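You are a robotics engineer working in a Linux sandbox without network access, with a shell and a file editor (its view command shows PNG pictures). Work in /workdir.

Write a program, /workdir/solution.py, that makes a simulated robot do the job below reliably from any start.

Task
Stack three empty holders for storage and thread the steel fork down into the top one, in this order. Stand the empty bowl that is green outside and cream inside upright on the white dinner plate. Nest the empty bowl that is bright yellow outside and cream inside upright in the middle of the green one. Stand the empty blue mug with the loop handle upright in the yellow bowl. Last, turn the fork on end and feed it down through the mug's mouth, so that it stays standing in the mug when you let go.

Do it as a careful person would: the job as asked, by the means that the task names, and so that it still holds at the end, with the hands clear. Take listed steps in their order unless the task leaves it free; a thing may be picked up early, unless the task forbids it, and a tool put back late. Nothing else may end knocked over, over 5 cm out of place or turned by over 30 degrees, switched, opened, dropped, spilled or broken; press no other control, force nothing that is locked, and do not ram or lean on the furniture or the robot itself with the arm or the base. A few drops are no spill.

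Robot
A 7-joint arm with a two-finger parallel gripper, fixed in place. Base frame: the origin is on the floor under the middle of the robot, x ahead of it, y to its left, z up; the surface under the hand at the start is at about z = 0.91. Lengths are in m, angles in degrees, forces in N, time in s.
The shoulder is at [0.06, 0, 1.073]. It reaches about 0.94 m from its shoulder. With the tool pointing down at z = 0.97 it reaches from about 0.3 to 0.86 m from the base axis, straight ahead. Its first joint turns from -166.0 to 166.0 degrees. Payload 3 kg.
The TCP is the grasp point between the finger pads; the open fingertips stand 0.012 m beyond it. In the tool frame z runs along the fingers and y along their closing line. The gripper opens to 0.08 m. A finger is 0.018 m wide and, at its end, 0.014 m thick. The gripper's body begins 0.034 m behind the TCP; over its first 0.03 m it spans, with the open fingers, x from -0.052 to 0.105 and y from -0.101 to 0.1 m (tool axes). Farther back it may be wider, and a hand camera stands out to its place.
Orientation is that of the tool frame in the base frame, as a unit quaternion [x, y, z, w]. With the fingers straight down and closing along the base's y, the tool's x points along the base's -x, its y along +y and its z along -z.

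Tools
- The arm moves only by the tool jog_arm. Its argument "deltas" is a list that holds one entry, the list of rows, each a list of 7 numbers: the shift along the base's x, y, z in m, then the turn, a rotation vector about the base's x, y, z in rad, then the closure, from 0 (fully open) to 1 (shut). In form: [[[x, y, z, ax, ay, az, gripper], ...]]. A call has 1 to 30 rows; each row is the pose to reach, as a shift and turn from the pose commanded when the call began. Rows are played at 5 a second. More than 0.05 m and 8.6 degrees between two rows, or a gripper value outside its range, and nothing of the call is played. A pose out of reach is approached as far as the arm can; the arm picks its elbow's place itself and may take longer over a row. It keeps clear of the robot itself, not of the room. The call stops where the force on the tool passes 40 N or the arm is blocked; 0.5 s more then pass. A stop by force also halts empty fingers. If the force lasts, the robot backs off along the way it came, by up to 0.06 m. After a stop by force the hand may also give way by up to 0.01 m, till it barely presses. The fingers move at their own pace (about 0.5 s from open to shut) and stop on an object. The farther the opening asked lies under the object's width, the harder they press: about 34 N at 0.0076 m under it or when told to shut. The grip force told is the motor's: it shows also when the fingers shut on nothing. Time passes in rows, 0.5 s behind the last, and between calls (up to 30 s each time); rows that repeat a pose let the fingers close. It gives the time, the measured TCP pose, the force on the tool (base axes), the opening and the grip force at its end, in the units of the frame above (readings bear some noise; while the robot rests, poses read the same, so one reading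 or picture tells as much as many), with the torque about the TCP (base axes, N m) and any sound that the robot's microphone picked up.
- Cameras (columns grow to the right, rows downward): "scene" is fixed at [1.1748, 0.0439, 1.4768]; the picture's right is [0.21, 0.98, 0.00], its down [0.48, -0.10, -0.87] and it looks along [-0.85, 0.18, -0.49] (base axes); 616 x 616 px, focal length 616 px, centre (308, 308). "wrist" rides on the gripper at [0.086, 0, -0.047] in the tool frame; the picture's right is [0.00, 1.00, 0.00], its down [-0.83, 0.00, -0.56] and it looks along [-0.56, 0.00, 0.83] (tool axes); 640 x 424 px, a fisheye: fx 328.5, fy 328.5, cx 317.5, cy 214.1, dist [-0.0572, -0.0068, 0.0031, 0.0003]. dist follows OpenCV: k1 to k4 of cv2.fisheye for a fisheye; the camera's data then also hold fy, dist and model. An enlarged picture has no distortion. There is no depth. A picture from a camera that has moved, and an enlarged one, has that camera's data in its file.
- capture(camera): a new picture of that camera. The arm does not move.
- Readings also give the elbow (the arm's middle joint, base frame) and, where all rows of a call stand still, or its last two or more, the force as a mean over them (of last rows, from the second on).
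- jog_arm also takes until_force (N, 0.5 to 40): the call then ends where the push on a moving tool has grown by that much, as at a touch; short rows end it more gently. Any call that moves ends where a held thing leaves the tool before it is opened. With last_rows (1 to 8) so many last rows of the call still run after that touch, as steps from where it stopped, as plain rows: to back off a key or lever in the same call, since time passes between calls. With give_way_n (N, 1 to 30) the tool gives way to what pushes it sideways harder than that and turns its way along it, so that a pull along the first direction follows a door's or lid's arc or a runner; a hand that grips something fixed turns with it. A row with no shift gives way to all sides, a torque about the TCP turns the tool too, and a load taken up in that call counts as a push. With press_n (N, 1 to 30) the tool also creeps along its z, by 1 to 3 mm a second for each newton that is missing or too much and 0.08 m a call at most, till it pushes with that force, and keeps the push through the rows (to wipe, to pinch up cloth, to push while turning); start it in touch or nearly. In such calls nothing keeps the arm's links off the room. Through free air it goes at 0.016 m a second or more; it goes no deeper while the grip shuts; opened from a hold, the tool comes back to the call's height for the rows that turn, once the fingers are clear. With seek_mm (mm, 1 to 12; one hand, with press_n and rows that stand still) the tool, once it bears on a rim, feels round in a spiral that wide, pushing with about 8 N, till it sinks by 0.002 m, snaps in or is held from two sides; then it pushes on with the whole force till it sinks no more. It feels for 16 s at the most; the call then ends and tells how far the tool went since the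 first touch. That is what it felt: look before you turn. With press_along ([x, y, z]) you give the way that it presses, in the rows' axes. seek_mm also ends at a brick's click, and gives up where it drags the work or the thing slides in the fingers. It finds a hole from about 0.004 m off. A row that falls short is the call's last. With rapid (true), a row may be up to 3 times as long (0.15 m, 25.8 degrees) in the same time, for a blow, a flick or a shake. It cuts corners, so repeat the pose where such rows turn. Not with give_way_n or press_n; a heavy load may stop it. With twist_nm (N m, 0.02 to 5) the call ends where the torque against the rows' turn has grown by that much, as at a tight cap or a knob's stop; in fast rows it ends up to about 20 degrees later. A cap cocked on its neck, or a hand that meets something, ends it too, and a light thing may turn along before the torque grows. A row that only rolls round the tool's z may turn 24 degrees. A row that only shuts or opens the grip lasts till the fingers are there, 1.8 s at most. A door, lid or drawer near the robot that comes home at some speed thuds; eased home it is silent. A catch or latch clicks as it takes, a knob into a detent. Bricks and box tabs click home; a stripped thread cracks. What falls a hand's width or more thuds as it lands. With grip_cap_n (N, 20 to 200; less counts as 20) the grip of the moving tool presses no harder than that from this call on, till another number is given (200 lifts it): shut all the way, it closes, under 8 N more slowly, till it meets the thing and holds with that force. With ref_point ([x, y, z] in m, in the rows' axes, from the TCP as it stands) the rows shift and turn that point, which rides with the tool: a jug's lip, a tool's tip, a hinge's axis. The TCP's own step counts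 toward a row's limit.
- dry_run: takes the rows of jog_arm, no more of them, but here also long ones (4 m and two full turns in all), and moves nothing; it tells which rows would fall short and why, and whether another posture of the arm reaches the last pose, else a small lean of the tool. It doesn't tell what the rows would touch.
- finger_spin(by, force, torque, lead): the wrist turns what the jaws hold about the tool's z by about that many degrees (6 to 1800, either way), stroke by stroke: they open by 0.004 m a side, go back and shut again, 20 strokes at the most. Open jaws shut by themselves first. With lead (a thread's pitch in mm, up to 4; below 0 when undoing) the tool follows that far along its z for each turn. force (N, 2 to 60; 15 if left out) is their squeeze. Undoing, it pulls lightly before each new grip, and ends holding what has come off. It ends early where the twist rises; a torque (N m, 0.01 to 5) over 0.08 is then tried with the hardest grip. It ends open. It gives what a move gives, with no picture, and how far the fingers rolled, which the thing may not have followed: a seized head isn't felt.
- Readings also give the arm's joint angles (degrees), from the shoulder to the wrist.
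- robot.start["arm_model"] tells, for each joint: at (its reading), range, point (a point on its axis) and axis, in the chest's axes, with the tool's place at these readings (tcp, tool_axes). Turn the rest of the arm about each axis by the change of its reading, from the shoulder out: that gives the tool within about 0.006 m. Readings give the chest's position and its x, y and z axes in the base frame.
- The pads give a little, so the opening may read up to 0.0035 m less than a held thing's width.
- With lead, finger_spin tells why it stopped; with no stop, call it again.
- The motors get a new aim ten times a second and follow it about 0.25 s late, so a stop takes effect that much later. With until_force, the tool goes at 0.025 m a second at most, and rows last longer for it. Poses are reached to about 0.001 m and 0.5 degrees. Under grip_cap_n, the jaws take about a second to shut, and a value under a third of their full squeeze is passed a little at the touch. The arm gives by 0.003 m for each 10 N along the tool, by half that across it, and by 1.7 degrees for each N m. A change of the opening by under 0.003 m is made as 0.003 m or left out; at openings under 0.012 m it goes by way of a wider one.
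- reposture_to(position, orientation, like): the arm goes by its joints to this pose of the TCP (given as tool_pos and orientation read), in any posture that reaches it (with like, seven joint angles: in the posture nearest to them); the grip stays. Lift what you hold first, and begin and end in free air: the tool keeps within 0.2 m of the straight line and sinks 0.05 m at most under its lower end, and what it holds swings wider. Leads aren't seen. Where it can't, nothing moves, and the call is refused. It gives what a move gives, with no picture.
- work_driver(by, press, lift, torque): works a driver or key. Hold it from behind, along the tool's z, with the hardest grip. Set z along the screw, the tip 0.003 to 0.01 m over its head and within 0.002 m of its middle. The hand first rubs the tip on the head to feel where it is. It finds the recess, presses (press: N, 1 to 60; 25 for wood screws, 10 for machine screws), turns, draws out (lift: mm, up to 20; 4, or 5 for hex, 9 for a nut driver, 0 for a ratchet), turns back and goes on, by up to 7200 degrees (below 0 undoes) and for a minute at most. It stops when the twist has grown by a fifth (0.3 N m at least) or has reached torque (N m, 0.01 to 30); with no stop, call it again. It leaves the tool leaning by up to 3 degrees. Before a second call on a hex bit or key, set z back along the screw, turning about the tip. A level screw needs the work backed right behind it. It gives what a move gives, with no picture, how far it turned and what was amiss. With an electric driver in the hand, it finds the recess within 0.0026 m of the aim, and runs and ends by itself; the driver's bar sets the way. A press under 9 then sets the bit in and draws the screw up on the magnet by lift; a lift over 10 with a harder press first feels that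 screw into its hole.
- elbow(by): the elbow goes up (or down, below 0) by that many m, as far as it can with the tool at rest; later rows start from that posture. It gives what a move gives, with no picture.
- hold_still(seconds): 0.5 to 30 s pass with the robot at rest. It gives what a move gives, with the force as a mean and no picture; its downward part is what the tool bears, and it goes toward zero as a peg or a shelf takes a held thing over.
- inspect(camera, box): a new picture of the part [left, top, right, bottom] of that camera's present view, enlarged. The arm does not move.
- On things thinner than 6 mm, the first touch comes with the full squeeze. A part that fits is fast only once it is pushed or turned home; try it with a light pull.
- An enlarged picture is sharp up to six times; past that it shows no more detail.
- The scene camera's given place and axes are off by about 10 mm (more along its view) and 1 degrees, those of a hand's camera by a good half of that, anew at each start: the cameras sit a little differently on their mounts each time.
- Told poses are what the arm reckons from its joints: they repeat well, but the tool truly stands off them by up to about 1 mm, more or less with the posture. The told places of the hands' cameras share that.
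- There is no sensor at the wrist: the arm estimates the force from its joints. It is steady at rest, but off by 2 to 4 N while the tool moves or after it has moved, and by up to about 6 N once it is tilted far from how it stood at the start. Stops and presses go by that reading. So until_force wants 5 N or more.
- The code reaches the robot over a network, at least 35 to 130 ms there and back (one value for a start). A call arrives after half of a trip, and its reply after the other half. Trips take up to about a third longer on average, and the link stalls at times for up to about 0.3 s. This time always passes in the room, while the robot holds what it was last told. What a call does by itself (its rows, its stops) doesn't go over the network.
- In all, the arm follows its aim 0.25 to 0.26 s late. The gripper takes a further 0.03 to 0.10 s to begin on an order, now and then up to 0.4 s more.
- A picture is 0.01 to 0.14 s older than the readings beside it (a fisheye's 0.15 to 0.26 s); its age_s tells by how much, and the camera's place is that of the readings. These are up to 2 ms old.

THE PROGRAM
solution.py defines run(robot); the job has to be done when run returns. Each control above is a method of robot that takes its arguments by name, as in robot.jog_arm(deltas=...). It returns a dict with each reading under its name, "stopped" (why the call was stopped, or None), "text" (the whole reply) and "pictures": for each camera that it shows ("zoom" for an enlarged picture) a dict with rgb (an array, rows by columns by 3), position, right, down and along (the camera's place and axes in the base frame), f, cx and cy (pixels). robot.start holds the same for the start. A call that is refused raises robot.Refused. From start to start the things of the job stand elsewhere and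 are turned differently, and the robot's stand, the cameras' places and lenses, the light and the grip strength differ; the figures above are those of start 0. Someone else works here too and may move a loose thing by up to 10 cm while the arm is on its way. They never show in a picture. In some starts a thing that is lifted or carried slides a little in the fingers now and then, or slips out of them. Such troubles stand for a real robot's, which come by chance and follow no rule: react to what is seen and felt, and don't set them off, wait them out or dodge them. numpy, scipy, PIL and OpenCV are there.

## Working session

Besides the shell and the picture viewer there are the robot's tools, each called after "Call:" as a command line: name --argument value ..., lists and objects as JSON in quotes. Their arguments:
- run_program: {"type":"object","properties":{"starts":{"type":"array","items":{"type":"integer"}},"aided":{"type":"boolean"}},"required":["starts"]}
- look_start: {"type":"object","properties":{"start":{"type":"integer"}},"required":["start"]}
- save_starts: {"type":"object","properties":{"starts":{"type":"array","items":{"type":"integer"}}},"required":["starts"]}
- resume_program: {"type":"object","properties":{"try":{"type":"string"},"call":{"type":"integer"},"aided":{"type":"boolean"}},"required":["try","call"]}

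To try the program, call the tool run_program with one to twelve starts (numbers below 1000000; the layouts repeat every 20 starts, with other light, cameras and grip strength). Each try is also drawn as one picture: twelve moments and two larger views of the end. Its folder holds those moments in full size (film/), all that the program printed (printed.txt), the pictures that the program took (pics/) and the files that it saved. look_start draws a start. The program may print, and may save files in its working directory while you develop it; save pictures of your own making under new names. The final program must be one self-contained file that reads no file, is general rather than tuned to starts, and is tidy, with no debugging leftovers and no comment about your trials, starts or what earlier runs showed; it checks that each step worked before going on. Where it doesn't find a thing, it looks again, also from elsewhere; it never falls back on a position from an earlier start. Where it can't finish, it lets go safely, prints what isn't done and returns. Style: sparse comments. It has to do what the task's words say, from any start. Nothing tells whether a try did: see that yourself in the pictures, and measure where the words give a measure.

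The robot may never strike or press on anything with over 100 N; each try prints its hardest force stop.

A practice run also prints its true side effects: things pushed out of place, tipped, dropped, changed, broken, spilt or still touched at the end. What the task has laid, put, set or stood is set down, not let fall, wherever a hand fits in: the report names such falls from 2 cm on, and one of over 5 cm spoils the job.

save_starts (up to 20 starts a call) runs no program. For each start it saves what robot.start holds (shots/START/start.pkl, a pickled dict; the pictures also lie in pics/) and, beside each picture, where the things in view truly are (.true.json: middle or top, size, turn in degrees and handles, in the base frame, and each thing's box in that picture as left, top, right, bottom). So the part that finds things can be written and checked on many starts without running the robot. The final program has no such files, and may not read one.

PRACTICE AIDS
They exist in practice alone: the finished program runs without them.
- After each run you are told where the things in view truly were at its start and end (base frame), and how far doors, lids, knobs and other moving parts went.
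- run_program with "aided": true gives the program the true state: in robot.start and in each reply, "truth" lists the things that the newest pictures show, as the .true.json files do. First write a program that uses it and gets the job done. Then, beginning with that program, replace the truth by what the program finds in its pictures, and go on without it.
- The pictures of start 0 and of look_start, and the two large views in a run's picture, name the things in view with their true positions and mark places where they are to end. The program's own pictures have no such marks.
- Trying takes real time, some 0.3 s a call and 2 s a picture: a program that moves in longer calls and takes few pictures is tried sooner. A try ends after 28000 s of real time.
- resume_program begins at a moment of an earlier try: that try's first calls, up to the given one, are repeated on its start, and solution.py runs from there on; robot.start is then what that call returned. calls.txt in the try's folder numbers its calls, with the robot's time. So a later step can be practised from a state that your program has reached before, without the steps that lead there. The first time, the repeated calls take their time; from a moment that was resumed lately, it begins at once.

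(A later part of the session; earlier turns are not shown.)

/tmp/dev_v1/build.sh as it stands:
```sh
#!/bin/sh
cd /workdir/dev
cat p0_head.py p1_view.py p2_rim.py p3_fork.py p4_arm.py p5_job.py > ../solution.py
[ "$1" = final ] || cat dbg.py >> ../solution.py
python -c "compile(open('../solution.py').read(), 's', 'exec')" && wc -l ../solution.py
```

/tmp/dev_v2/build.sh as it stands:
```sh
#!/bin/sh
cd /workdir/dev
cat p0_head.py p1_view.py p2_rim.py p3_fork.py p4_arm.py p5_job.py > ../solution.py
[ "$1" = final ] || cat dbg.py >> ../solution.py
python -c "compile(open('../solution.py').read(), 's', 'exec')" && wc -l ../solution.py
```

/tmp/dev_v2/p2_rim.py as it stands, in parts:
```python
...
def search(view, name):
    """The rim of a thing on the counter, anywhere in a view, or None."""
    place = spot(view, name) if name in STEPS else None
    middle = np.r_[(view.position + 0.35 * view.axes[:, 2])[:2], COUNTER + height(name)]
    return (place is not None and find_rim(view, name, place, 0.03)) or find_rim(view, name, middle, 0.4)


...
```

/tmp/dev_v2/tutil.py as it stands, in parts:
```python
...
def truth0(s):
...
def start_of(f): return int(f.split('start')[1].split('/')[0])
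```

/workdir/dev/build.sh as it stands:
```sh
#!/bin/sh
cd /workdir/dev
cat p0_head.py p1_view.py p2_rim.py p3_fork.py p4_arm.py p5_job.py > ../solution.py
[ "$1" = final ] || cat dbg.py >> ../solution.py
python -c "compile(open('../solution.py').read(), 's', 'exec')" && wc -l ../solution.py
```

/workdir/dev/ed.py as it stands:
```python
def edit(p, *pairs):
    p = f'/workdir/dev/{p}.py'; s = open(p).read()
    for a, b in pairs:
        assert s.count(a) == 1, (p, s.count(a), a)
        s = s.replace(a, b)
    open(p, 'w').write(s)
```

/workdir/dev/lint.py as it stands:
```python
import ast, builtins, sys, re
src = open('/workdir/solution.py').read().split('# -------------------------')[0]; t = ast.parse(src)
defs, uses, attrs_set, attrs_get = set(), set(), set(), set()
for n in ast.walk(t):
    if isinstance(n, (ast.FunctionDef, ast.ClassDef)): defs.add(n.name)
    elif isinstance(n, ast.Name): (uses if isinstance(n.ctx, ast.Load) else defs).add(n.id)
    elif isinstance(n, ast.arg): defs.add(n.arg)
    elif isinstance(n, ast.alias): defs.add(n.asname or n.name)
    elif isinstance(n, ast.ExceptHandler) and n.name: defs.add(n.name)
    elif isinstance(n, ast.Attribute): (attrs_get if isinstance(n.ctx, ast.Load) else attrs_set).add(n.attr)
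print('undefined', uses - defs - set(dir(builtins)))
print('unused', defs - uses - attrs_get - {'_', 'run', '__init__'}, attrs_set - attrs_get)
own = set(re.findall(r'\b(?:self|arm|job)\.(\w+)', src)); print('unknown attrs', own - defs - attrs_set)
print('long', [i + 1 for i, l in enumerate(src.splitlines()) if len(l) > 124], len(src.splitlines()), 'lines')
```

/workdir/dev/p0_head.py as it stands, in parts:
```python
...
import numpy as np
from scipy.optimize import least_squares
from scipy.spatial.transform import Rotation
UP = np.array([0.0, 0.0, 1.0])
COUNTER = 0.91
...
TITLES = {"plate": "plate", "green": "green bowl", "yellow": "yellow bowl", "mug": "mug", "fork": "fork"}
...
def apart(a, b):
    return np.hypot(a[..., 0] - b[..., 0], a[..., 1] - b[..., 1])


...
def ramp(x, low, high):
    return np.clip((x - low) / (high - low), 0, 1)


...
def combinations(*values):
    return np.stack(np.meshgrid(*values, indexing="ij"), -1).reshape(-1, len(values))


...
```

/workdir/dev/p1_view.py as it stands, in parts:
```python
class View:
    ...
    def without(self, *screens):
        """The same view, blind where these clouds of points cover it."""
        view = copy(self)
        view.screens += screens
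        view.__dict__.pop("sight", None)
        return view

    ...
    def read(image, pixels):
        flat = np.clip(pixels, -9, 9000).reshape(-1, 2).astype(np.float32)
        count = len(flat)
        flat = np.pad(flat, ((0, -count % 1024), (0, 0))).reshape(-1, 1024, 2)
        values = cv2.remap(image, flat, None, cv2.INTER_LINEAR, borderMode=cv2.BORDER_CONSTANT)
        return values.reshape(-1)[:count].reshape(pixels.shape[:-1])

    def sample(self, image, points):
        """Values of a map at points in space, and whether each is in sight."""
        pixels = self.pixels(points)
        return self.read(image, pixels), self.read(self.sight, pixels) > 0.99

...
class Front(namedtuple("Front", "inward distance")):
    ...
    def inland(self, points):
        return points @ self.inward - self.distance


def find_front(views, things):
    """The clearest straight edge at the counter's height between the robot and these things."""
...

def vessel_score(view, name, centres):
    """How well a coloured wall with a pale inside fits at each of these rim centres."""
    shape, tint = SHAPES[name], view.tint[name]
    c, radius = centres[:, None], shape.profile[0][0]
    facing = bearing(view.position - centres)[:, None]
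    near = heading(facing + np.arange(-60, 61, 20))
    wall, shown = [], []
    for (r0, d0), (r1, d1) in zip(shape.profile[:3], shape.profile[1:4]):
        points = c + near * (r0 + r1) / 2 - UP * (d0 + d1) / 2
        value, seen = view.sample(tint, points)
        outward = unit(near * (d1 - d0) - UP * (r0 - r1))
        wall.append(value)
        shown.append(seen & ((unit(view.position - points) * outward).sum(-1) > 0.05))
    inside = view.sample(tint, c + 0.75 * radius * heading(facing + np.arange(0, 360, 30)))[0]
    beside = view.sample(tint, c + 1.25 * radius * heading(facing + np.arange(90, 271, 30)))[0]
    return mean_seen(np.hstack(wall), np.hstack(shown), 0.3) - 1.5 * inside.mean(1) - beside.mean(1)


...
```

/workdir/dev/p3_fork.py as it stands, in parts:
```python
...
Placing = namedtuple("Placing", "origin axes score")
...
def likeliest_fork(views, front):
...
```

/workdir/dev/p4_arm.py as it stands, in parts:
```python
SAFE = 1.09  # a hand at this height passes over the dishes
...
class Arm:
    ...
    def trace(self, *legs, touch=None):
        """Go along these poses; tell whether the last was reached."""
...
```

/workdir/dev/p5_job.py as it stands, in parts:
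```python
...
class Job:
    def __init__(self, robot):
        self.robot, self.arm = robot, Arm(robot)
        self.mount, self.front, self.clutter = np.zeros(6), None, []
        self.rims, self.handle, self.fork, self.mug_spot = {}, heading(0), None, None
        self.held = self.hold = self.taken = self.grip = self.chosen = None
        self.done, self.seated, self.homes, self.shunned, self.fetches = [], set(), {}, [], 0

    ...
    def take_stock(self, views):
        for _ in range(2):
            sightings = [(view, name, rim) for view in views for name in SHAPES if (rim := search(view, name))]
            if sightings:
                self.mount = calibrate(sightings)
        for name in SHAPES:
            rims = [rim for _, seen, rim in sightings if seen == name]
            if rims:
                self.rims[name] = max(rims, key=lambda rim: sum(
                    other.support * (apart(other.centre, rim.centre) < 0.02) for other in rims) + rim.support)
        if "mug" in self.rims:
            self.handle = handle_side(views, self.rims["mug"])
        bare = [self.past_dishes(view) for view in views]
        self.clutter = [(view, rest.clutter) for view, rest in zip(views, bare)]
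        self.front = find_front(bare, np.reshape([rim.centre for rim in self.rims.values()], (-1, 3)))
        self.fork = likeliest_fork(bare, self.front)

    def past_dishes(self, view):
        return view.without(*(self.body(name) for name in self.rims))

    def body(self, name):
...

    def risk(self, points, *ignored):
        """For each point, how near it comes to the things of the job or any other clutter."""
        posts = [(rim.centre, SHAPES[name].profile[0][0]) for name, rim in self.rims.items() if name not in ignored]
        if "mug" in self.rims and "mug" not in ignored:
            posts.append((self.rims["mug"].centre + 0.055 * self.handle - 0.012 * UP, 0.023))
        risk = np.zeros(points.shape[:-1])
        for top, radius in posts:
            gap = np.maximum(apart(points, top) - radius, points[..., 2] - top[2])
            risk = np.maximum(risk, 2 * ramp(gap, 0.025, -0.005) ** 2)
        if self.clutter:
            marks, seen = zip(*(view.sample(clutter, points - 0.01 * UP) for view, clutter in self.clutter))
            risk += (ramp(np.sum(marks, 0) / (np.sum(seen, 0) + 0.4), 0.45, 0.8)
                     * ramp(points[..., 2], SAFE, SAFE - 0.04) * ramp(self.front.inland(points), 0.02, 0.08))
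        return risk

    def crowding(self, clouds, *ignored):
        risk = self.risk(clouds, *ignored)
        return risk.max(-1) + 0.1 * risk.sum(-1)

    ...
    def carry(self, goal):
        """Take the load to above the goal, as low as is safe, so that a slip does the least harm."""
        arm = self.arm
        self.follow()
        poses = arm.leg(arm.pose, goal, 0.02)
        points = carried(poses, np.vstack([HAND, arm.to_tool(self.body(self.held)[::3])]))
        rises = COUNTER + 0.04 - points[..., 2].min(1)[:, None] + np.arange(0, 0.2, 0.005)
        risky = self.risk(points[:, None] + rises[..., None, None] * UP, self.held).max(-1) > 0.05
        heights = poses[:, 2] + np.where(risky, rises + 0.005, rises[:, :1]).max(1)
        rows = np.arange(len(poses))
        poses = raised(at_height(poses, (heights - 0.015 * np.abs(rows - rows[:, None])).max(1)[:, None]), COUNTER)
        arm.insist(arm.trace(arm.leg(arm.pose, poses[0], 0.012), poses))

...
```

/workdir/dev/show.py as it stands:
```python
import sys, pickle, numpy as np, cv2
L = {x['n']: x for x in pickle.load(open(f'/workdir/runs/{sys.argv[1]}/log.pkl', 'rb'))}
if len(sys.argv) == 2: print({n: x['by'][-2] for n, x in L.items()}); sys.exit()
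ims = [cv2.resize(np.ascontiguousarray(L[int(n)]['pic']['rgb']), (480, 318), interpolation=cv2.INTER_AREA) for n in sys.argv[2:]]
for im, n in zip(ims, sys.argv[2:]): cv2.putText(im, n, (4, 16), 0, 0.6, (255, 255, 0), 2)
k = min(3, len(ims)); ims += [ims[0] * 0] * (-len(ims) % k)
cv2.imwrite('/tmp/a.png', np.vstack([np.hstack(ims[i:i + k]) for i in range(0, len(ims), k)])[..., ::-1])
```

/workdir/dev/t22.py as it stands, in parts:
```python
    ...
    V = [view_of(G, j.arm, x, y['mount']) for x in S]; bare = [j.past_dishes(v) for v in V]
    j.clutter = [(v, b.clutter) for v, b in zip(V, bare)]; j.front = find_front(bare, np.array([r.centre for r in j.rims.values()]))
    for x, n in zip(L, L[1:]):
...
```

View /tmp/a.png

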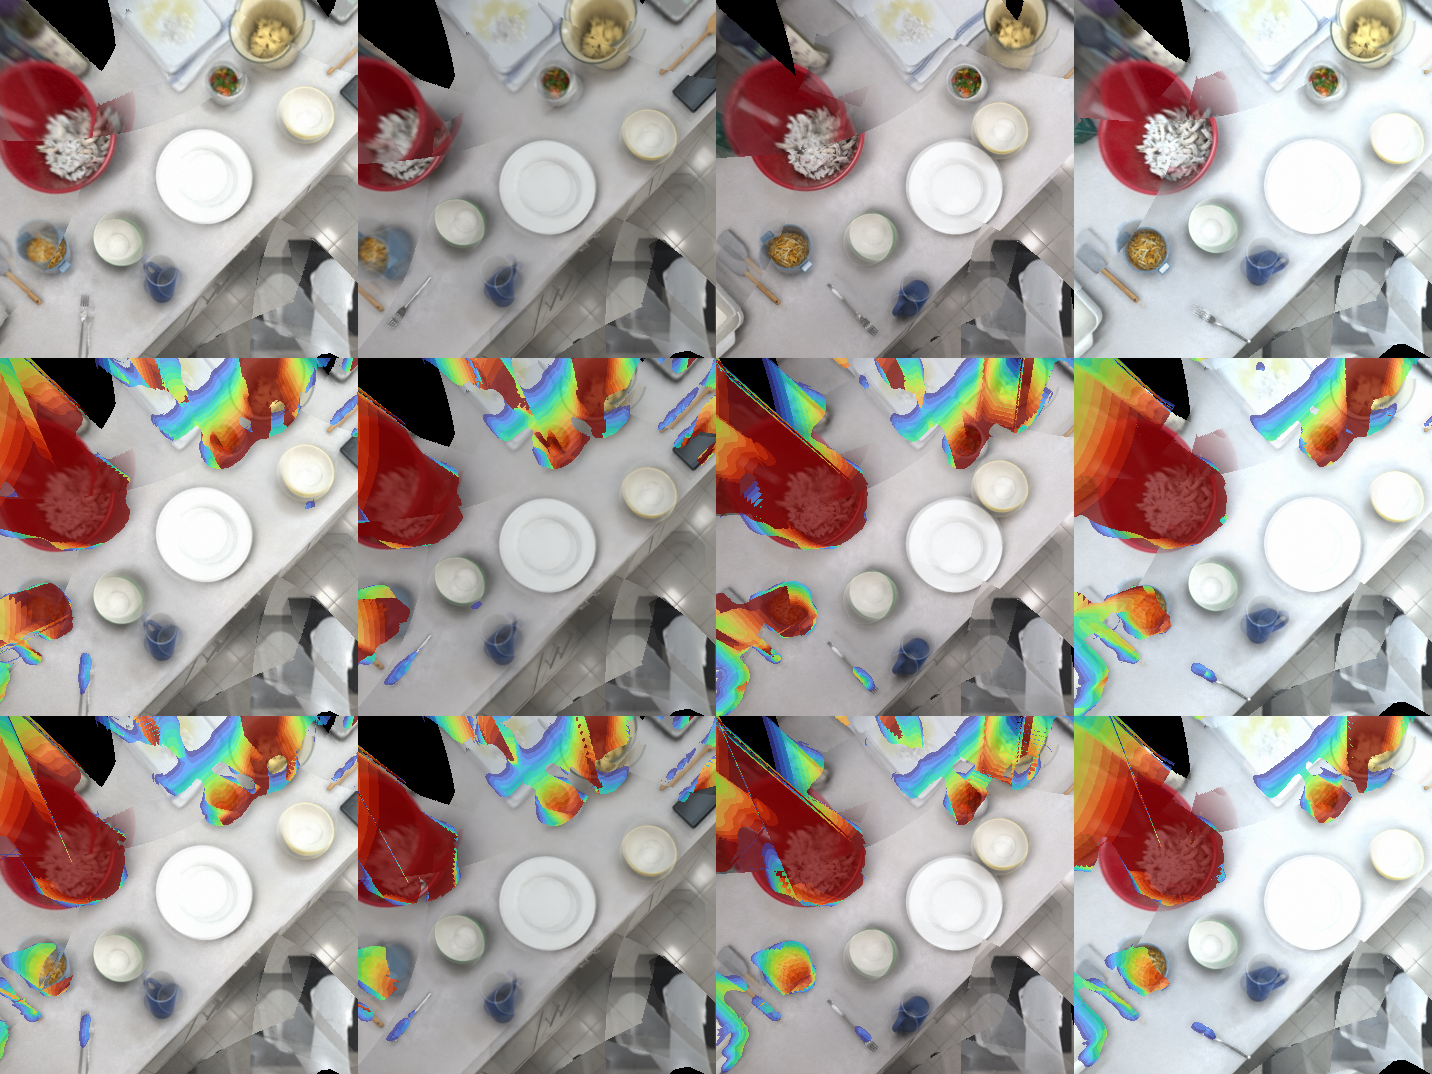

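```bash
cd /workdir/dev && python - <<'EOF'
from ed import edit
edit('p0_head', ('from scipy.optimize', 'from scipy.interpolate import RegularGridInterpolator\nfrom scipy.ndimage import distance_transform_edt\nfrom scipy.optimize'))
edit('p1_view', ('''def vessel_score(''', '''def map_clutter(views, known, front):
    """A function that tells how far points are from the bulky things on the counter, but for the known ones."""
    cell = 0.01
    span, levels = np.arange(-1.1, 1.1, cell), COUNTER + cell * np.arange(-1, 20)
    points = combinations(span, span, np.maximum(levels, COUNTER + cell)).reshape(len(span), len(span), -1, 3)
    marks, looks = 0, 0.2
    for view in views:
        clutter, seen = view.sample(view.without(*known).clutter, points)
        marks, looks = marks + clutter, looks + seen
    filled = (marks / looks > 0.66) & (front.inland(points) > 0.03) & (levels < COUNTER + 0.145)
    gaps = distance_transform_edt(~np.logical_and.accumulate(filled, -1), cell)
    return RegularGridInterpolator((span, span, levels), gaps - cell / 2, bounds_error=False, fill_value=1.0)


def vessel_score('''))
edit('p5_job',
('self.mount, self.front, self.clutter = np.zeros(6), None, []', 'self.mount, self.front, self.clutter = np.zeros(6), None, None'),
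('''        self.clutter = [(view, rest.clutter) for view, rest in zip(views, bare)]
''', ''),
('''        self.fork = likeliest_fork(bare, self.front)
''', '''        self.fork = likeliest_fork(bare, self.front)
        known = [self.body(name) for name in (*self.rims, *["fork"] * (self.fork is not None))]
        self.clutter = map_clutter(views, known, self.front)
'''),
('''        risk = np.zeros(points.shape[:-1])
        for top, radius in posts:
            gap = np.maximum(apart(points, top) - radius, points[..., 2] - top[2])
            risk = np.maximum(risk, 2 * ramp(gap, 0.025, -0.005) ** 2)
        if self.clutter:
            marks, seen = zip(*(view.sample(clutter, points - 0.01 * UP) for view, clutter in self.clutter))
            risk += (ramp(np.sum(marks, 0) / (np.sum(seen, 0) + 0.4), 0.45, 0.8)
                     * ramp(points[..., 2], SAFE, SAFE - 0.04) * ramp(self.front.inland(points), 0.02, 0.08))
        return risk

    def crowding(self, clouds, *ignored):
        risk = self.risk(clouds, *ignored)
''', '''        gaps = self.clutter(points) if self.clutter else np.ones(points.shape[:-1])
        for top, radius in posts:
            gaps = np.minimum(gaps, np.maximum(apart(points, top) - radius, points[..., 2] - top[2]))
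        return gaps

    def crowding(self, clouds, *ignored):
        risk = 2 * ramp(self.gaps(clouds, *ignored), 0.025, -0.005) ** 2
'''),
('''    def risk(self, points, *ignored):
        """For each point, how near it comes to the things of the job or any other clutter."""''',
'''    def gaps(self, points, *ignored):
        """How far each point is from the things of the job and any other clutter."""'''),
('self.risk(points[:, None] + rises[..., None, None] * UP, self.held).max(-1) > 0.05', 'self.gaps(points[:, None] + rises[..., None, None] * UP, self.held).min(-1) < 0.018'))
s = open('t22.py').read()
s = s.replace("j.clutter = [(v, b.clutter) for v, b in zip(V, bare)]; j.front = find_front(bare, np.array([r.centre for r in j.rims.values()]))",
 "j.front = find_front(bare, np.array([r.centre for r in j.rims.values()])); T = truth0(start_of(f + '/')); j.fork = Placing(np.r_[T['fork'][:2], COUNTER], Rotation.from_euler('z', T['fork_yaw'], degrees=True).as_matrix(), 0); t0 = time.time(); j.clutter = map_clutter(V, [j.body(n) for n in TITLES], j.front); print(f'map {time.time() - t0:.1f}s')")
open('t22.py', 'w').write(s)
EOF
cd ..; sh dev/build.sh; python dev/lint.py; python dev/t22.py runs/023_start{13,14,15,16,17,18,19,20,21,25,26,28} runs/022_start{2,3,4,9} | grep -v -E "^map|^ "
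```

```text
1369 ../solution.py
undefined set()
unused set() set()
unknown attrs {'__dict__', 'inward'}
long [] 1263 lines
023_start13 green 20 0.0s 0.028 [5 4 4 4 4 4 5 5 5 4 4 4 4 4 4]
023_start13 yellow 23 0.0s 0.030 [ 9 10 11 12 12 12 10 10 10 10 10 10 10 10 10]
023_start13 mug 22 0.0s 0.031 [ 4  4  4  4  4  4  6  7  9 10 12 12 12 12 12 12 12 12]
023_start14 green 17 0.0s 0.026 [4 4 4 4 4 4 4 4 4 4 4 4 4]
023_start14 green 7 0.0s 0.020 [4 4 4]
023_start14 yellow 19 0.0s 0.032 [ 4  4  4  4  4  5  7  8 10 10 10 10 10 10 10]
023_start14 yellow 18 0.0s 0.033 [ 4  4  4  4  5  7  8 10 10 10 10 10 10 10]
023_start14 mug 20 0.0s 0.031 [ 4  4  4  4  6  7  9 10 12 12 12 12 12 12 12 12]
023_start15 green 18 0.0s 0.028 [4 4 4 4 5 5 5 5 5 5 5 5 5 5]
023_start15 yellow 21 0.0s 0.032 [ 4  4  4  4  4  4  5  7  8 10 10 10 10 10 10  9  9]
023_start16 green 20 0.0s 0.027 [4 4 4 4 4 4 5 5 5 5 5 4 4 4 4 4]
023_start16 yellow 19 0.0s 0.032 [ 4  4  4  4  5  7  8 10 10 10 10 10 10 10 10]
023_start16 mug 22 0.0s 0.031 [ 4  4  4  4  4  4  6  7  9 10 12 12 12 12 12 12 12 12]
023_start17 green 20 0.0s 0.029 [4 4 4 4 4 4 5 5 5 5 5 5 5 5 5 5]
023_start17 yellow 17 0.0s 0.031 [ 4  4  4  5  7  8 10 10 10 10 10 10 10]
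023_start17 mug 22 0.0s 0.030 [ 4  4  4  4  4  4  6  7  9 10 12 12 12 12 12 12 12 12]
023_start18 green 18 0.0s 0.027 [4 4 4 4 5 5 5 5 5 5 5 5 5 5]
023_start18 yellow 22 0.0s 0.031 [11 11 11  9  8  8 10 10 10 10 10 10 10]
023_start18 mug 24 0.0s 0.030 [ 4  4  4  4  4  4  4  5  7  8 10 10 12 12 12 12 12 12 12 12]
023_start19 green 23 0.0s 0.027 [4 4 4 4 4 4 4 4 5 5 5 5 5 5 5 5 5 5 5]
023_start19 yellow 19 0.0s 0.032 [4 4 4 4 5 6 8 9 9 9 9 9 9 9 9]
023_start19 mug 33 0.0s 0.030 [ 4  4  4  4  4  4  4  4  4  4  4  4  4  4  6  7  9 10 12 12 12 12 12 12
023_start20 green 23 0.0s 0.027 [4 4 4 4 4 4 4 4 5 5 5 4 4 4 4 4 4 4 4]
023_start20 yellow 16 0.0s 0.030 [4 4 5 6 8 9 9 9 9 9 9 9]
023_start20 mug 24 0.0s 0.031 [ 4  4  4  4  4  4  4  6  7  9 10 12 12 12 12 12 12 12 12 12]
023_start21 green 17 0.0s 0.027 [4 4 4 4 5 5 5 5 5 5 5 5 5]
023_start21 yellow 19 0.0s 0.032 [ 4  4  4  4  5  7  8 10 10 10 10 10 10 10 10]
023_start21 yellow 8 0.0s 0.016 [7 7]
023_start21 yellow 8 0.0s 0.016 [6 6]
023_start25 green 22 0.0s 0.027 [6 6 5 4 4 4 5 5 5 5 5 5 5 5 5 5]
023_start25 yellow 18 0.0s 0.030 [4 4 4 5 6 8 9 9 9 9 9 9 9 9]
023_start25 mug 19 0.0s 0.031 [ 4  4  4  6  7  9 10 12 12 12 12 12 12 12 12]
023_start26 green 20 0.0s 0.030 [6 4 4 4 4 4 5 5 5 6 5 5 5 5 5]
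023_start26 yellow 20 0.0s 0.032 [ 4  4  4  4  4  5  7  8 10 10 10 10 10 10 10 10]
023_start26 mug 25 0.0s 0.030 [ 4  4  4  4  4  4  4  4  6  7  9 10 12 12 12 12 12 12 12 12 12]
023_start28 green 18 0.0s 0.028 [6 5 4 5 5 4 4 4 4 4 4 4]
023_start28 yellow 18 0.0s 0.030 [ 4  4  4  5  7  8 10 10 10 10 10 10 10 10]
023_start28 mug 21 0.0s 0.030 [ 4  4  4  4  4  6  7  9 10 12 12 12 12 12 12 12 12]
022_start2 green 24 0.0s 0.027 [4 4 4 4 4 4 4 4 4 5 5 5 5 5 5 5 5 5 5 5]
022_start2 yellow 19 0.0s 0.031 [ 4  4  4  4  5  7  8 10 10 10 10 10 10 10 10]
022_start2 mug 22 0.0s 0.033 [ 4  4  4  4  4  4  6  7  9 10 12 12 12 12 12 12 12 12]
022_start3 green 21 0.0s 0.027 [6 5 4 4 4 4 5 5 5 5 5 5 5 5 5 5]
022_start3 green 18 0.0s 0.028 [4 4 4 4 5 5 4 4 4 4 4 4 4 4]
022_start3 yellow 17 0.0s 0.030 [ 4  4  4  5  7  8 10 10 10  9  9  9  9]
022_start3 mug 18 0.0s 0.029 [ 4  4  6  7  9 10 12 12 12 12 12 12 12 12]
022_start4 green 19 0.0s 0.028 [4 4 4 4 4 5 5 5 5 5 5 5 5 5 5]
022_start4 yellow 16 0.0s 0.031 [ 4  4  5  7  8 10 10 10  9  9  9  9]
022_start4 mug 22 0.0s 0.031 [ 4  4  4  4  4  4  6  7  9 10 12 12 12 12 12 12 12 12]
022_start9 green 17 0.0s 0.028 [4 4 4 4 5 5 5 5 5 5 5 5 5]
022_start9 yellow 19 0.0s 0.031 [ 4  4  4  4  5  7  8 10 10 10 10 10 10 10 10]
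022_start9 mug 23 0.0s 0.031 [ 4  4  4  4  4  4  4  6  7  9 10 12 12 12 12 12 12 12 12]
```

```bash
cd /workdir && sed -i 's/self.body(self.held)\[::3\]/self.body(self.held)/' dev/p5_job.py && sh dev/build.sh && cat > dev/sum.py <<'EOF'
import sys, glob, re
for f in sorted(glob.glob(f'/workdir/runs/{sys.argv[1]}_*/trace.txt'), key=lambda f: int(f.split('start')[1].split('/')[0])):
    L = open(f).read().splitlines(); print('==', f.split('/')[3])
    for i, l in enumerate(L):
        if 'held thing left' in l:
            prev = [x for x in L[:i] if re.match(r' *\d+ +[\d.]+ \w', x)][-1]
            nxt = [x.strip() for x in L[i:i + 8] if '~' in x]
            print('  SLIP after', ' '.join(prev.split()[:3] + prev.split('yaw')[1].split()[1:2]), 'row', re.search(r'row (\d+)', l)[1], re.findall(r'at (\[.*?\])', l), nxt)
        elif re.match(r' +[!?]', l) or ('raised' in l and 'slipped' not in l) or l.startswith('Not') or re.search(r'aim.*/(\d\d|[5-9]) e', l): print('  ', ' '.join(l.split())[:170])
EOF
```

```text
1369 ../solution.py
```

Call:
run_program --starts '[15,21,26,22,23,24,27,29,30,31,32,34]' --aided true

```text
start 15: the program ran to its end; ended at 249 s after 113 calls; force stops 0; side effects: none; picture: runs/024_start15/film.png
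truly, at the start (base frame, m): cereal bowl middle [0.424, 0.632, 0.944], turned -64.0 degrees; dinner plate middle [0.528, 0.394, 0.922], turned -45.0 degrees; cereal bowl middle [0.669, 0.103, 0.944], turned 133.0 degrees; mug middle [0.262, 0.512, 0.957], turned -35.0 degrees; fork middle [0.21, 0.783, 0.921], turned 141.0 degrees
truly, at the end (base frame, m): cereal bowl middle [0.53, 0.393, 0.95], turned -69.0 degrees; dinner plate middle [0.528, 0.394, 0.922], turned -45.0 degrees; cereal bowl middle [0.527, 0.392, 0.975], turned 127.0 degrees; mug middle [0.537, 0.385, 1.001], turned -34.0 degrees; fork middle [0.547, 0.384, 1.042], turned 151.0 degrees
truly, parts that move: top worktop unit drawer slides from 0 (shut) to 475 (open) mm: 0 at the start, 0 to 0 on the way, 0 at the end; second worktop unit drawer slides from 0 (shut) to 475 (open) mm: 0 at the start, 0 to 0 on the way, 0 at the end; left pan cupboard door turns from 0 (shut) to 108 (open) degrees: 0 at the start, 0 to 0 on the way, 0 at the end

cpu 38

start 21: the program ran to its end; ended at 327 s after 143 calls; force stops 0; side effects: plate was pushed out of place; picture: runs/024_start21/film.png
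truly, at the start (base frame, m): cereal bowl middle [0.44, 0.571, 0.944], turned 137.0 degrees; dinner plate middle [0.564, 0.359, 0.922], turned -45.0 degrees; cereal bowl middle [0.708, 0.125, 0.944], turned 137.0 degrees; mug middle [0.254, 0.524, 0.957], turned -10.0 degrees; fork middle [0.166, 0.721, 0.921], turned 26.0 degrees
truly, at the end (base frame, m): cereal bowl middle [0.577, 0.302, 0.95], turned 106.0 degrees; dinner plate middle [0.574, 0.308, 0.922], turned -74.0 degrees; cereal bowl middle [0.578, 0.304, 0.975], turned 41.0 degrees; mug middle [0.591, 0.304, 1.001], turned 0.0 degrees; fork middle [0.592, 0.322, 1.041], turned -138.0 degrees
truly, parts that move: top worktop unit drawer slides from 0 (shut) to 475 (open) mm: 0 at the start, 0 to 0 on the way, 0 at the end
Trying again: the load slipped out of the fingers; Trying again: the load slipped out of the fingers
cpu 40

start 26: the program ran to its end; ended at 410 s after 202 calls; force stops 0; side effects: none; picture: runs/024_start26/film.png
truly, at the start (base frame, m): cereal bowl middle [0.316, 0.568, 0.944], turned -80.0 degrees; dinner plate middle [0.526, 0.354, 0.922], turned -44.0 degrees; cereal bowl middle [0.605, 0.068, 0.944], turned 141.0 degrees; mug middle [0.188, 0.409, 0.957], turned 28.0 degrees; fork middle [0.157, 0.597, 0.921], turned -134.0 degrees; ramekin middle [0.746, 0.286, 0.939], turned -45.0 degrees; chip bowl middle [0.87, 0.163, 0.953], turned -45.0 degrees
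truly, at the end (base frame, m): cereal bowl middle [0.555, 0.335, 0.95], turned -109.0 degrees; dinner plate middle [0.556, 0.336, 0.922], turned -42.0 degrees; cereal bowl middle [0.553, 0.334, 0.975], turned 151.0 degrees; mug middle [0.565, 0.338, 1.002], turned 20.0 degrees; fork middle [0.574, 0.32, 1.04], turned 156.0 degrees; ramekin middle [0.746, 0.286, 0.939], turned -45.0 degrees
Trying again: the yellow bowl is no longer where it was; Trying again: the green bowl is no longer where it was; Trying again: the load slipped out of the fingers
cpu 48

start 22: the program ran to its end; ended at 265 s after 125 calls; force stops 0; side effects: none; picture: runs/024_start22/film.png
truly, at the start (base frame, m): cereal bowl middle [0.361, 0.632, 0.944], turned -133.0 degrees; dinner plate middle [0.457, 0.303, 0.922], turned -43.0 degrees; cereal bowl middle [0.627, 0.097, 0.944], turned 4.0 degrees; mug middle [0.18, 0.545, 0.957], turned 133.0 degrees; fork middle [0.173, 0.774, 0.921], turned -32.0 degrees
truly, at the end (base frame, m): cereal bowl middle [0.455, 0.303, 0.95], turned -157.0 degrees; dinner plate middle [0.458, 0.303, 0.922], turned -43.0 degrees; cereal bowl middle [0.458, 0.302, 0.975], turned 1.0 degrees; mug middle [0.452, 0.314, 1.001], turned 122.0 degrees; fork middle [0.445, 0.32, 1.042], turned -41.0 degrees
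Trying again: the load slipped out of the fingers
cpu 42

start 23: the program ran to its end; ended at 200 s after 94 calls; force stops 0; side effects: none; picture: runs/024_start23/film.png
truly, at the start (base frame, m): cereal bowl middle [0.661, 0.168, 0.944], turned 21.0 degrees; dinner plate middle [0.552, -0.095, 0.922], turned -90.0 degrees; cereal bowl middle [0.502, -0.359, 0.944], turned -23.0 degrees; mug middle [0.452, 0.135, 0.957], turned 45.0 degrees; fork middle [0.437, 0.369, 0.921], turned -114.0 degrees
truly, at the end (base frame, m): cereal bowl middle [0.552, -0.096, 0.95], turned 13.0 degrees; dinner plate middle [0.552, -0.095, 0.922], turned -90.0 degrees; cereal bowl middle [0.551, -0.093, 0.975], turned 6.0 degrees; mug middle [0.561, -0.085, 1.001], turned 47.0 degrees; fork middle [0.559, -0.073, 1.041], turned -115.0 degrees

cpu 37

start 24: the program ran to its end; ended at 254 s after 116 calls; force stops 0; side effects: none; picture: runs/024_start24/film.png
truly, at the start (base frame, m): cereal bowl middle [0.39, 0.546, 0.944], turned -132.0 degrees; dinner plate middle [0.493, 0.288, 0.922], turned -45.0 degrees; cereal bowl middle [0.622, 0.079, 0.944], turned 137.0 degrees; mug middle [0.205, 0.427, 0.957], turned 91.0 degrees; fork middle [0.059, 0.607, 0.921], turned -107.0 degrees
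truly, at the end (base frame, m): cereal bowl middle [0.493, 0.287, 0.95], turned -155.0 degrees; dinner plate middle [0.493, 0.288, 0.922], turned -45.0 degrees; cereal bowl middle [0.491, 0.285, 0.975], turned 126.0 degrees; mug middle [0.492, 0.297, 1.001], turned 87.0 degrees; fork middle [0.502, 0.305, 1.041], turned -109.0 degrees
truly, parts that move: top worktop unit drawer slides from 0 (shut) to 475 (open) mm: 0 at the start, 0 to 0 on the way, 0 at the end
Trying again: the green bowl is no longer where it was; Trying again: the load slipped out of the fingers
cpu 39

start 27: the program ran to its end; ended at 196 s after 94 calls; force stops 0; side effects: none; picture: runs/024_start27/film.png
truly, at the start (base frame, m): cereal bowl middle [0.412, 0.53, 0.944], turned -49.0 degrees; dinner plate middle [0.528, 0.252, 0.922], turned -45.0 degrees; cereal bowl middle [0.658, 0.017, 0.944], turned -48.0 degrees; mug middle [0.304, 0.382, 0.957], turned -88.0 degrees; fork middle [0.139, 0.507, 0.921], turned 60.0 degrees
truly, at the end (base frame, m): cereal bowl middle [0.53, 0.254, 0.95], turned -75.0 degrees; dinner plate middle [0.528, 0.252, 0.922], turned -45.0 degrees; cereal bowl middle [0.531, 0.255, 0.975], turned -53.0 degrees; mug middle [0.53, 0.243, 1.001], turned -87.0 degrees; fork middle [0.503, 0.25, 1.04], turned 23.0 degrees

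cpu 40

start 29: the program ran to its end; ended at 284 s after 127 calls; force stops 0; side effects: none; picture: runs/024_start29/film.png
truly, at the start (base frame, m): cereal bowl middle [0.385, 0.561, 0.944], turned 143.0 degrees; dinner plate middle [0.554, 0.387, 0.922], turned -140.0 degrees; cereal bowl middle [0.691, 0.159, 0.944], turned -45.0 degrees; mug middle [0.217, 0.46, 0.957], turned 96.0 degrees; fork middle [0.188, 0.74, 0.921], turned -34.0 degrees
truly, at the end (base frame, m): cereal bowl middle [0.553, 0.389, 0.95], turned 145.0 degrees; dinner plate middle [0.552, 0.389, 0.922], turned -138.0 degrees; cereal bowl middle [0.555, 0.391, 0.975], turned -89.0 degrees; mug middle [0.555, 0.403, 1.002], turned 97.0 degrees; fork middle [0.541, 0.407, 1.042], turned -55.0 degrees; mixing bowl middle [0.658, 0.701, 0.966], turned -45.0 degrees
Trying again: the load slipped out of the fingers
cpu 44

start 30: the program ran to its end; ended at 220 s after 102 calls; force stops 0; side effects: none; picture: runs/024_start30/film.png
truly, at the start (base frame, m): cereal bowl middle [0.41, 0.543, 0.944], turned 144.0 degrees; dinner plate middle [0.54, 0.265, 0.922], turned 136.0 degrees; cereal bowl middle [0.72, 0.068, 0.944], turned 8.0 degrees; mug middle [0.248, 0.412, 0.957], turned -148.0 degrees; fork middle [0.128, 0.565, 0.921], turned 29.0 degrees
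truly, at the end (base frame, m): cereal bowl middle [0.543, 0.262, 0.95], turned 133.0 degrees; dinner plate middle [0.54, 0.265, 0.922], turned 136.0 degrees; cereal bowl middle [0.543, 0.261, 0.975], turned 11.0 degrees; mug middle [0.531, 0.255, 1.001], turned -152.0 degrees; fork middle [0.524, 0.251, 1.041], turned 25.0 degrees
Trying again: the yellow bowl is no longer where it was
cpu 37

start 31: the program did not end by itself; ended at 31 s after 16 calls; force stops 0; side effects: none; picture: runs/024_start31/film.png
truly, at the start (base frame, m): cereal bowl middle [0.306, 0.54, 0.944], turned 49.0 degrees; dinner plate middle [0.457, 0.323, 0.922], turned -45.0 degrees; cereal bowl middle [0.612, 0.007, 0.944], turned 44.0 degrees; mug middle [0.203, 0.399, 0.957], turned -168.0 degrees; fork middle [0.073, 0.609, 0.921], turned 32.0 degrees
truly, at the end (base frame, m): cereal bowl middle [0.306, 0.54, 0.944], turned 49.0 degrees; dinner plate middle [0.457, 0.323, 0.922], turned -45.0 degrees; cereal bowl middle [0.612, 0.007, 0.944], turned 44.0 degrees; mug middle [0.203, 0.399, 0.957], turned -168.0 degrees; fork middle [0.073, 0.609, 0.921], turned 32.0 degrees; cheese bowl middle [0.275, 0.785, 0.946], turned -45.0 degrees

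start 32: the program ran to its end; ended at 222 s after 96 calls; force stops 0; side effects: none; picture: runs/024_start32/film.png
truly, at the start (base frame, m): cereal bowl middle [0.407, 0.494, 0.944], turned -52.0 degrees; dinner plate middle [0.528, 0.252, 0.922], turned -45.0 degrees; cereal bowl middle [0.694, -0.022, 0.944], turned -87.0 degrees; mug middle [0.26, 0.357, 0.957], turned 19.0 degrees; fork middle [0.158, 0.472, 0.921], turned 60.0 degrees; cheese bowl middle [0.346, 0.714, 0.946], turned -45.0 degrees
truly, at the end (base frame, m): cereal bowl middle [0.53, 0.254, 0.95], turned -79.0 degrees; dinner plate middle [0.528, 0.252, 0.922], turned -45.0 degrees; cereal bowl middle [0.532, 0.255, 0.975], turned -89.0 degrees; mug middle [0.545, 0.257, 1.001], turned 16.0 degrees; fork middle [0.55, 0.233, 1.039], turned 141.0 degrees; ramekin middle [0.817, 0.216, 0.939], turned -45.0 degrees
truly, parts that move: left pan cupboard door turns from 0 (shut) to 108 (open) degrees: 0 at the start, 0 to 0 on the way, 0 at the end

cpu 37

start 34: the program ran to its end; ended at 260 s after 125 calls; force stops 0; side effects: none; picture: runs/024_start34/film.png
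truly, at the start (base frame, m): cereal bowl middle [0.375, 0.587, 0.944], turned -45.0 degrees; dinner plate middle [0.515, 0.4, 0.922], turned -48.0 degrees; cereal bowl middle [0.617, 0.135, 0.944], turned 85.0 degrees; mug middle [0.257, 0.467, 0.957], turned -10.0 degrees; fork middle [0.134, 0.694, 0.921], turned -99.0 degrees
truly, at the end (base frame, m): cereal bowl middle [0.514, 0.4, 0.95], turned -47.0 degrees; dinner plate middle [0.515, 0.4, 0.922], turned -48.0 degrees; cereal bowl middle [0.513, 0.4, 0.975], turned 85.0 degrees; mug middle [0.525, 0.4, 1.002], turned -2.0 degrees; fork middle [0.517, 0.427, 1.042], turned -117.0 degrees
Trying again: the load slipped out of the fingers
cpu 43
```

```bash
cd /workdir; python dev/sum.py 024; ls -la runs/024_start31; cat runs/024_start31/printed.txt; tail -3 runs/024_start31/calls.txt; for s in 21 26; do echo == $s; cut -c1-180 runs/024_start$s/trace.txt | tail -n +2 | sed -n '1,48p' | grep -v route | grep -v "check_hold" | cut -c1-150; done
```

```text
== 024_start15
== 024_start21
  SLIP after 24 70.6 check_hold green row 4 ['[0.5123, 0.4061, 1.0572]'] ['~ green moved [-0.026 -0.048 -0.013] tilt 0']
  SLIP after 58 132.1 pick yellow row 10 ['[0.581, 0.2223, 1.0653]'] ['~ yellow moved [-0.02   0.026 -0.001] tilt 0']
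== 024_start22
  SLIP after 83 185.8 pick_fork fork row 2 ['[0.178, 0.6548, 0.9536]'] ['~ fork moved [ 0.009 -0.126  0.   ] tilt 0']
  SLIP after 98 212.8 check_fork fork row 9 ['[0.1337, 0.6826, 1.0866]'] ['~ fork moved [-0.04   0.036  0.   ] tilt 0']
== 024_start23
== 024_start24
   19 60.7 pick raised Trouble('the green bowl is no longer where it was')
  SLIP after 30 80.5 pick green row 7 ['[0.3885, 0.5584, 1.0505]'] ['~ green moved [ 0.004 -0.002  0.   ] tilt 0']
== 024_start26
   66 149.8 aim raised Moved('the yellow bowl is no longer where it was')
   85 187.3 aim raised Moved('the green bowl is no longer where it was')
  SLIP after 175 358.8 check_fork fork row 9 ['[0.2199, 0.5709, 1.0803]'] []
== 024_start27
== 024_start29
  SLIP after 44 108.3 pick yellow row 12 ['[0.6054, 0.2309, 1.0623]'] ['~ yellow moved [-0.031  0.063 -0.001] tilt 0']
== 024_start30
   38 101.1 pick raised Trouble('the yellow bowl is no longer where it was')
== 024_start32
== 024_start34
  SLIP after 41 86.8 pick yellow row 12 ['[0.5817, 0.3303, 1.0382]'] ['~ yellow moved [-0.01   0.095  0.   ] tilt 0']
total 956
drwxr-xr-x  4 agent agent   4096 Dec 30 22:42 .
drwxr-xr-x 82 agent agent   4096 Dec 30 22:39 ..
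-rw-r--r--  1 agent agent    275 Jan  1  1970 calls.txt
drwxr-xr-x  2 agent agent   4096 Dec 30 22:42 film
-rw-r--r--  1 agent agent 884923 Jan  1  1970 film.png
drwxr-xr-x  2 agent agent   4096 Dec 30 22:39 pics
-rw-r--r--  1 agent agent      0 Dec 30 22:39 printed.txt
-rw-r--r--  1 agent agent  66187 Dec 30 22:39 solution.py
14 27.9 s capture
15 31.1 s jog_arm
16 31.1 s capture
== 21
 15   53.4 check False w 0.08 yaw 195  green sup 0.99 tilt 0/0 e [ 1. -0.  0.] |
 22   66.0 pick  w 0.0048 yaw 189  green sup 0.69 tilt 0/0 e [-0.  0.  0.] |
      ~ plate moved [ 0.011 -0.052  0.   ] tilt 0
      ! call 25 stop stopped in row 4: the held thing left the tool; the commanded pose is now the measured one at [0.5123, 0.4061, 1.0572] F [0.6, 0.
 25   72.4 aim raised Trouble('the load slipped out of the fingers')
Trying again: the load slipped out of the fingers
 28   76.7 put_back  w 0.02 yaw 188 
      ~ green moved [-0.026 -0.048 -0.013] tilt 0
 30   79.5 check False w 0.02 yaw 180  green sup 0.97 tilt 0/0 e [0. 0. 0.] |
 37   91.5 pick  w 0.0032 yaw 174  green sup 0.82 tilt 0/2 e [ 2.  2. -1.] |
 39   93.8 aim  w 0.0032 yaw 174  green sup 0.00 tilt 4/2 e [ 1.  2. -4.] | plate sup 0.77 tilt 0/0 e [ 1. -0.  1.] |
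 47  106.4 check True w 0.0202 yaw 180  green sup 1.00 tilt 0/0 e [ 1. -1.  0.] |
 51  117.9 check False w 0.0202 yaw 85  yellow sup 0.58 tilt 0/0 e [-0.  1.  0.] |
 58  132.1 pick  w 0.0047 yaw 73  yellow sup 0.94 tilt 0/1 e [-0. -1. -1.] |
      ! call 59 stop stopped in row 10: the held thing left the tool; the commanded pose is now the measured on at [0.581, 0.2223, 1.0653] F [1.3, -1.
Trying again: the load slipped out of the fingers
 62  141.1 put_back  w 0.02 yaw 65 
      ~ yellow moved [-0.02   0.026 -0.001] tilt 0
 66  151.6 check False w 0.02 yaw -36  yellow sup 0.57 tilt 0/0 e [2. 1. 0.] |
 73  167.0 pick  w 0.0039 yaw -25  yellow sup 0.96 tilt 0/1 e [ 2. -0.  0.] |
 75  171.6 aim  w 0.0039 yaw -40  yellow sup 0.00 tilt 0/1 e [ 2. -2. -0.] | green sup 1.00 tilt 0/0 e [1. 0. 0.] |
 83  187.1 check True w 0.0199 yaw -45  yellow sup 0.91 tilt 0/0 e [2. 1. 0.] |
 85  192.1 check False w 0.0199 yaw -89  mug sup 0.95 tilt 5/0 e [ 2.  1. -1.] h -2 |
 92  205.9 pick  w 0.0047 yaw -76  mug sup 1.00 tilt 0/1 e [ 1. -1. -2.] h -5 |
 94  212.8 aim  w 0.0046 yaw -33  mug sup 0.00 tilt 2/2 e [-0. -2. -2.] h -5 | yellow sup 1.00 tilt 0/0 e [1. 1. 0.] |
103  227.4 glance [0.57  0.31  1.048] w 0.0196 yaw -30 
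103  227.4 check True w 0.0196 yaw -30  mug sup 1.00 tilt 0/1 e [ 1.  0. -0.] h 0 |
103  227.4 fork_stands False w 0.0196 yaw -30  mug sup 1.00 tilt 0/1 e [ 1.  0. -0.] h 0 | yellow sup 0.78 tilt 0/0 e [1. 1. 0.] |
105  234.6 seek_fork  w 0.0196 yaw -87  fork sc 0.73 e [ 4.  4. -0.] yaw 0 tilt 0/0 |
      cost 14.61 extra 0.00
105  234.6 plan_fork ([1.0, 25.0, 0.0, -0.064], 14.61) w 0.0196 yaw -87 
105  234.6 plan_fork ([-1.0, 0.0, 0.0, 0.0], 0.04) w 0.0196 yaw -87 
112  253.7 pick_fork  w 0.006 yaw -51  fork sc 0.66 hold [ 1.  0. 14.] ang -179.9 e [ 4.  5. -0.] yaw 0 tilt 0/0 |
118  265.7 put_back  w 0.02 yaw -37 
118  265.7 fork_stands False w 0.02 yaw -37  mug sup 1.00 tilt 0/1 e [ 1.  0. -0.] h 0 | yellow sup 0.78 tilt 0/0 e [1. 1. 0.] |
== 26
 15   55.7 check False w 0.08 yaw 180  green sup 1.00 tilt 0/0 e [ 0. -1.  0.] |
 22   73.7 pick  w 0.0042 yaw 171  green sup 0.72 tilt 0/1 e [ 1.  1. -1.] |
 24   78.7 aim  w 0.0042 yaw 156  green sup 0.00 tilt 1/2 e [ 2. -1. -1.] | plate sup 0.71 tilt 0/0 e [ 0. -1.  1.] |
 32   90.4 check True w 0.0202 yaw 150  green sup 1.00 tilt 0/0 e [-1. -0.  0.] |
 34   94.5 check False w 0.0202 yaw 180  yellow sup 1.00 tilt 0/0 e [-1. -1.  0.] |
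 41  106.3 pick  w 0.0044 yaw 173  yellow sup 1.00 tilt 0/1 e [-1.  0.  0.] |
 43  111.5 aim  w 0.0044 yaw 159  yellow sup 0.00 tilt 1/1 e [-1.  1. -0.] | green sup 1.00 tilt 0/0 e [-1. -1.  0.] |
 51  124.0 check True w 0.0195 yaw 165  yellow sup 1.00 tilt 0/0 e [-1. -1.  0.] |
 53  128.3 check False w 0.0195 yaw 134  mug sup 1.00 tilt 0/0 e [-0. -0.  1.] h 0 |
 60  139.5 pick  w 0.005 yaw 132  mug sup 1.00 tilt 0/1 e [-0. -1. -0.] h 1 |
      ~ green moved [ 0.076 -0.031  0.   ] tilt 0
      ~ plate moved [ 0.03  -0.018  0.   ] tilt 0
      ~ yellow moved [ 0.078 -0.032  0.   ] tilt 0
 66  149.8 aim raised Moved('the yellow bowl is no longer where it was')
Trying again: the yellow bowl is no longer where it was
 72  165.5 put_back  w 0.0202 yaw 131 
      ~ mug moved [-0.356  0.044 -0.195] tilt 0
 74  169.5 check False w 0.0202 yaw 165  yellow sup 1.00 tilt 0/0 e [-1. -1.  0.] |
 81  182.4 pick  w 0.0036 yaw 139  yellow sup 0.90 tilt 0/1 e [ 1. -1.  0.] |
 85  187.3 aim raised Moved('the green bowl is no longer where it was')
Trying again: the green bowl is no longer where it was
 91  201.3 put_back  w 0.0195 yaw 157 
      ~ yellow moved [ 0.081 -0.285 -0.136] tilt 0
 93  205.4 check False w 0.0195 yaw 119  green sup 1.00 tilt 8/0 e [-4.  1.  1.] |
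100  216.7 pick  w 0.0032 yaw 124  green sup 0.93 tilt 0/1 e [ 2. -2.  0.] |
102  219.2 aim  w 0.0032 yaw 123  green sup 0.00 tilt 3/2 e [ 1. -2.  3.] | plate sup 0.71 tilt 0/0 e [ 0. -1.  1.] |
110  230.5 check True w 0.0202 yaw 120  green sup 1.00 tilt 0/0 e [-2. -1.  0.] |
112  234.2 check False w 0.0202 yaw 150  yellow sup 1.00 tilt 0/0 e [-1. -1.  0.] |
119  246.1 pick  w 0.0032 yaw 156  yellow sup 0.87 tilt 0/1 e [-1. -1. -1.] |
```

```bash
cd /workdir && sed -n 3,8p runs/024_start21/trace.txt | cut -c1-170; grep -A9 " 60 .*pick" runs/024_start26/trace.txt | cut -c1-170; python dev/show.py 024_start21 22 24 30; cp /tmp/a.png /tmp/b.png; python dev/show.py 024_start26 60 62 64; python -c "
import cv2, numpy as np
cv2.imwrite('/tmp/a.png', np.vstack([cv2.imread('/tmp/b.png'), cv2.imread('/tmp/a.png')]))"; ls runs/024_start31/pics | head -30 | tr '\n' ' '; free -m
```

```text
 22   66.0 pick  w 0.0048 yaw 189  green sup 0.69 tilt 0/0 e [-0.  0.  0.] |
      route [4 4 5 5 5 5 5]
      ~ plate moved [ 0.011 -0.052  0.   ] tilt 0
 24   70.6 check_hold  w 0.004 yaw 189  green sup 0.00 tilt 16/25 e [-17. -28.   6.] |
      ! call 25 stop stopped in row 4: the held thing left the tool; the commanded pose is now the measured one at [0.5123, 0.4061, 1.0572] F [0.6, 0.4, 0.7] w 0.0
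 25   72.4 aim raised Trouble('the load slipped out of the fingers')
 60  139.5 pick  w 0.005 yaw 132  mug sup 1.00 tilt 0/1 e [-0. -1. -0.] h 1 |
      route [ 4  4  4  4  6  9 12 12 12 12 12]
      ~ green moved [ 0.076 -0.031  0.   ] tilt 0
      ~ plate moved [ 0.03  -0.018  0.   ] tilt 0
      ~ yellow moved [ 0.078 -0.032  0.   ] tilt 0
 62  145.7 check_hold  w 0.0042 yaw 161  mug sup 0.00 tilt 4/12 e [11. -1. -2.] h 5 |
 64  147.5 check_hold  w 0.0042 yaw 161  mug sup 0.00 tilt 4/11 e [11. -1. -2.] h 5 |
 66  149.8 check_hold  w 0.0042 yaw 162  mug sup 0.00 tilt 5/11 e [10. -1. -3.] h 5 |
 66  149.8 aim raised Moved('the yellow bowl is no longer where it was')
Trying again: the yellow bowl is no longer where it was
000_scene.json 000_scene.png 000_wrist.json 000_wrist.png 002_wrist.json 002_wrist.png 005_wrist.json 005_wrist.png 007_wrist.json 007_wrist.png 010_wrist.json 010_wrist.png 013_wrist.json 013_wrist.png 015_wrist.json 015_wrist.png 018_wrist.json 018_wrist.png 020_wrist.json 020_wrist.png                total        used        free      shared  buff/cache   available
Mem:            3984         453        3273          13         481        3531
Swap:              0           0           0
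```

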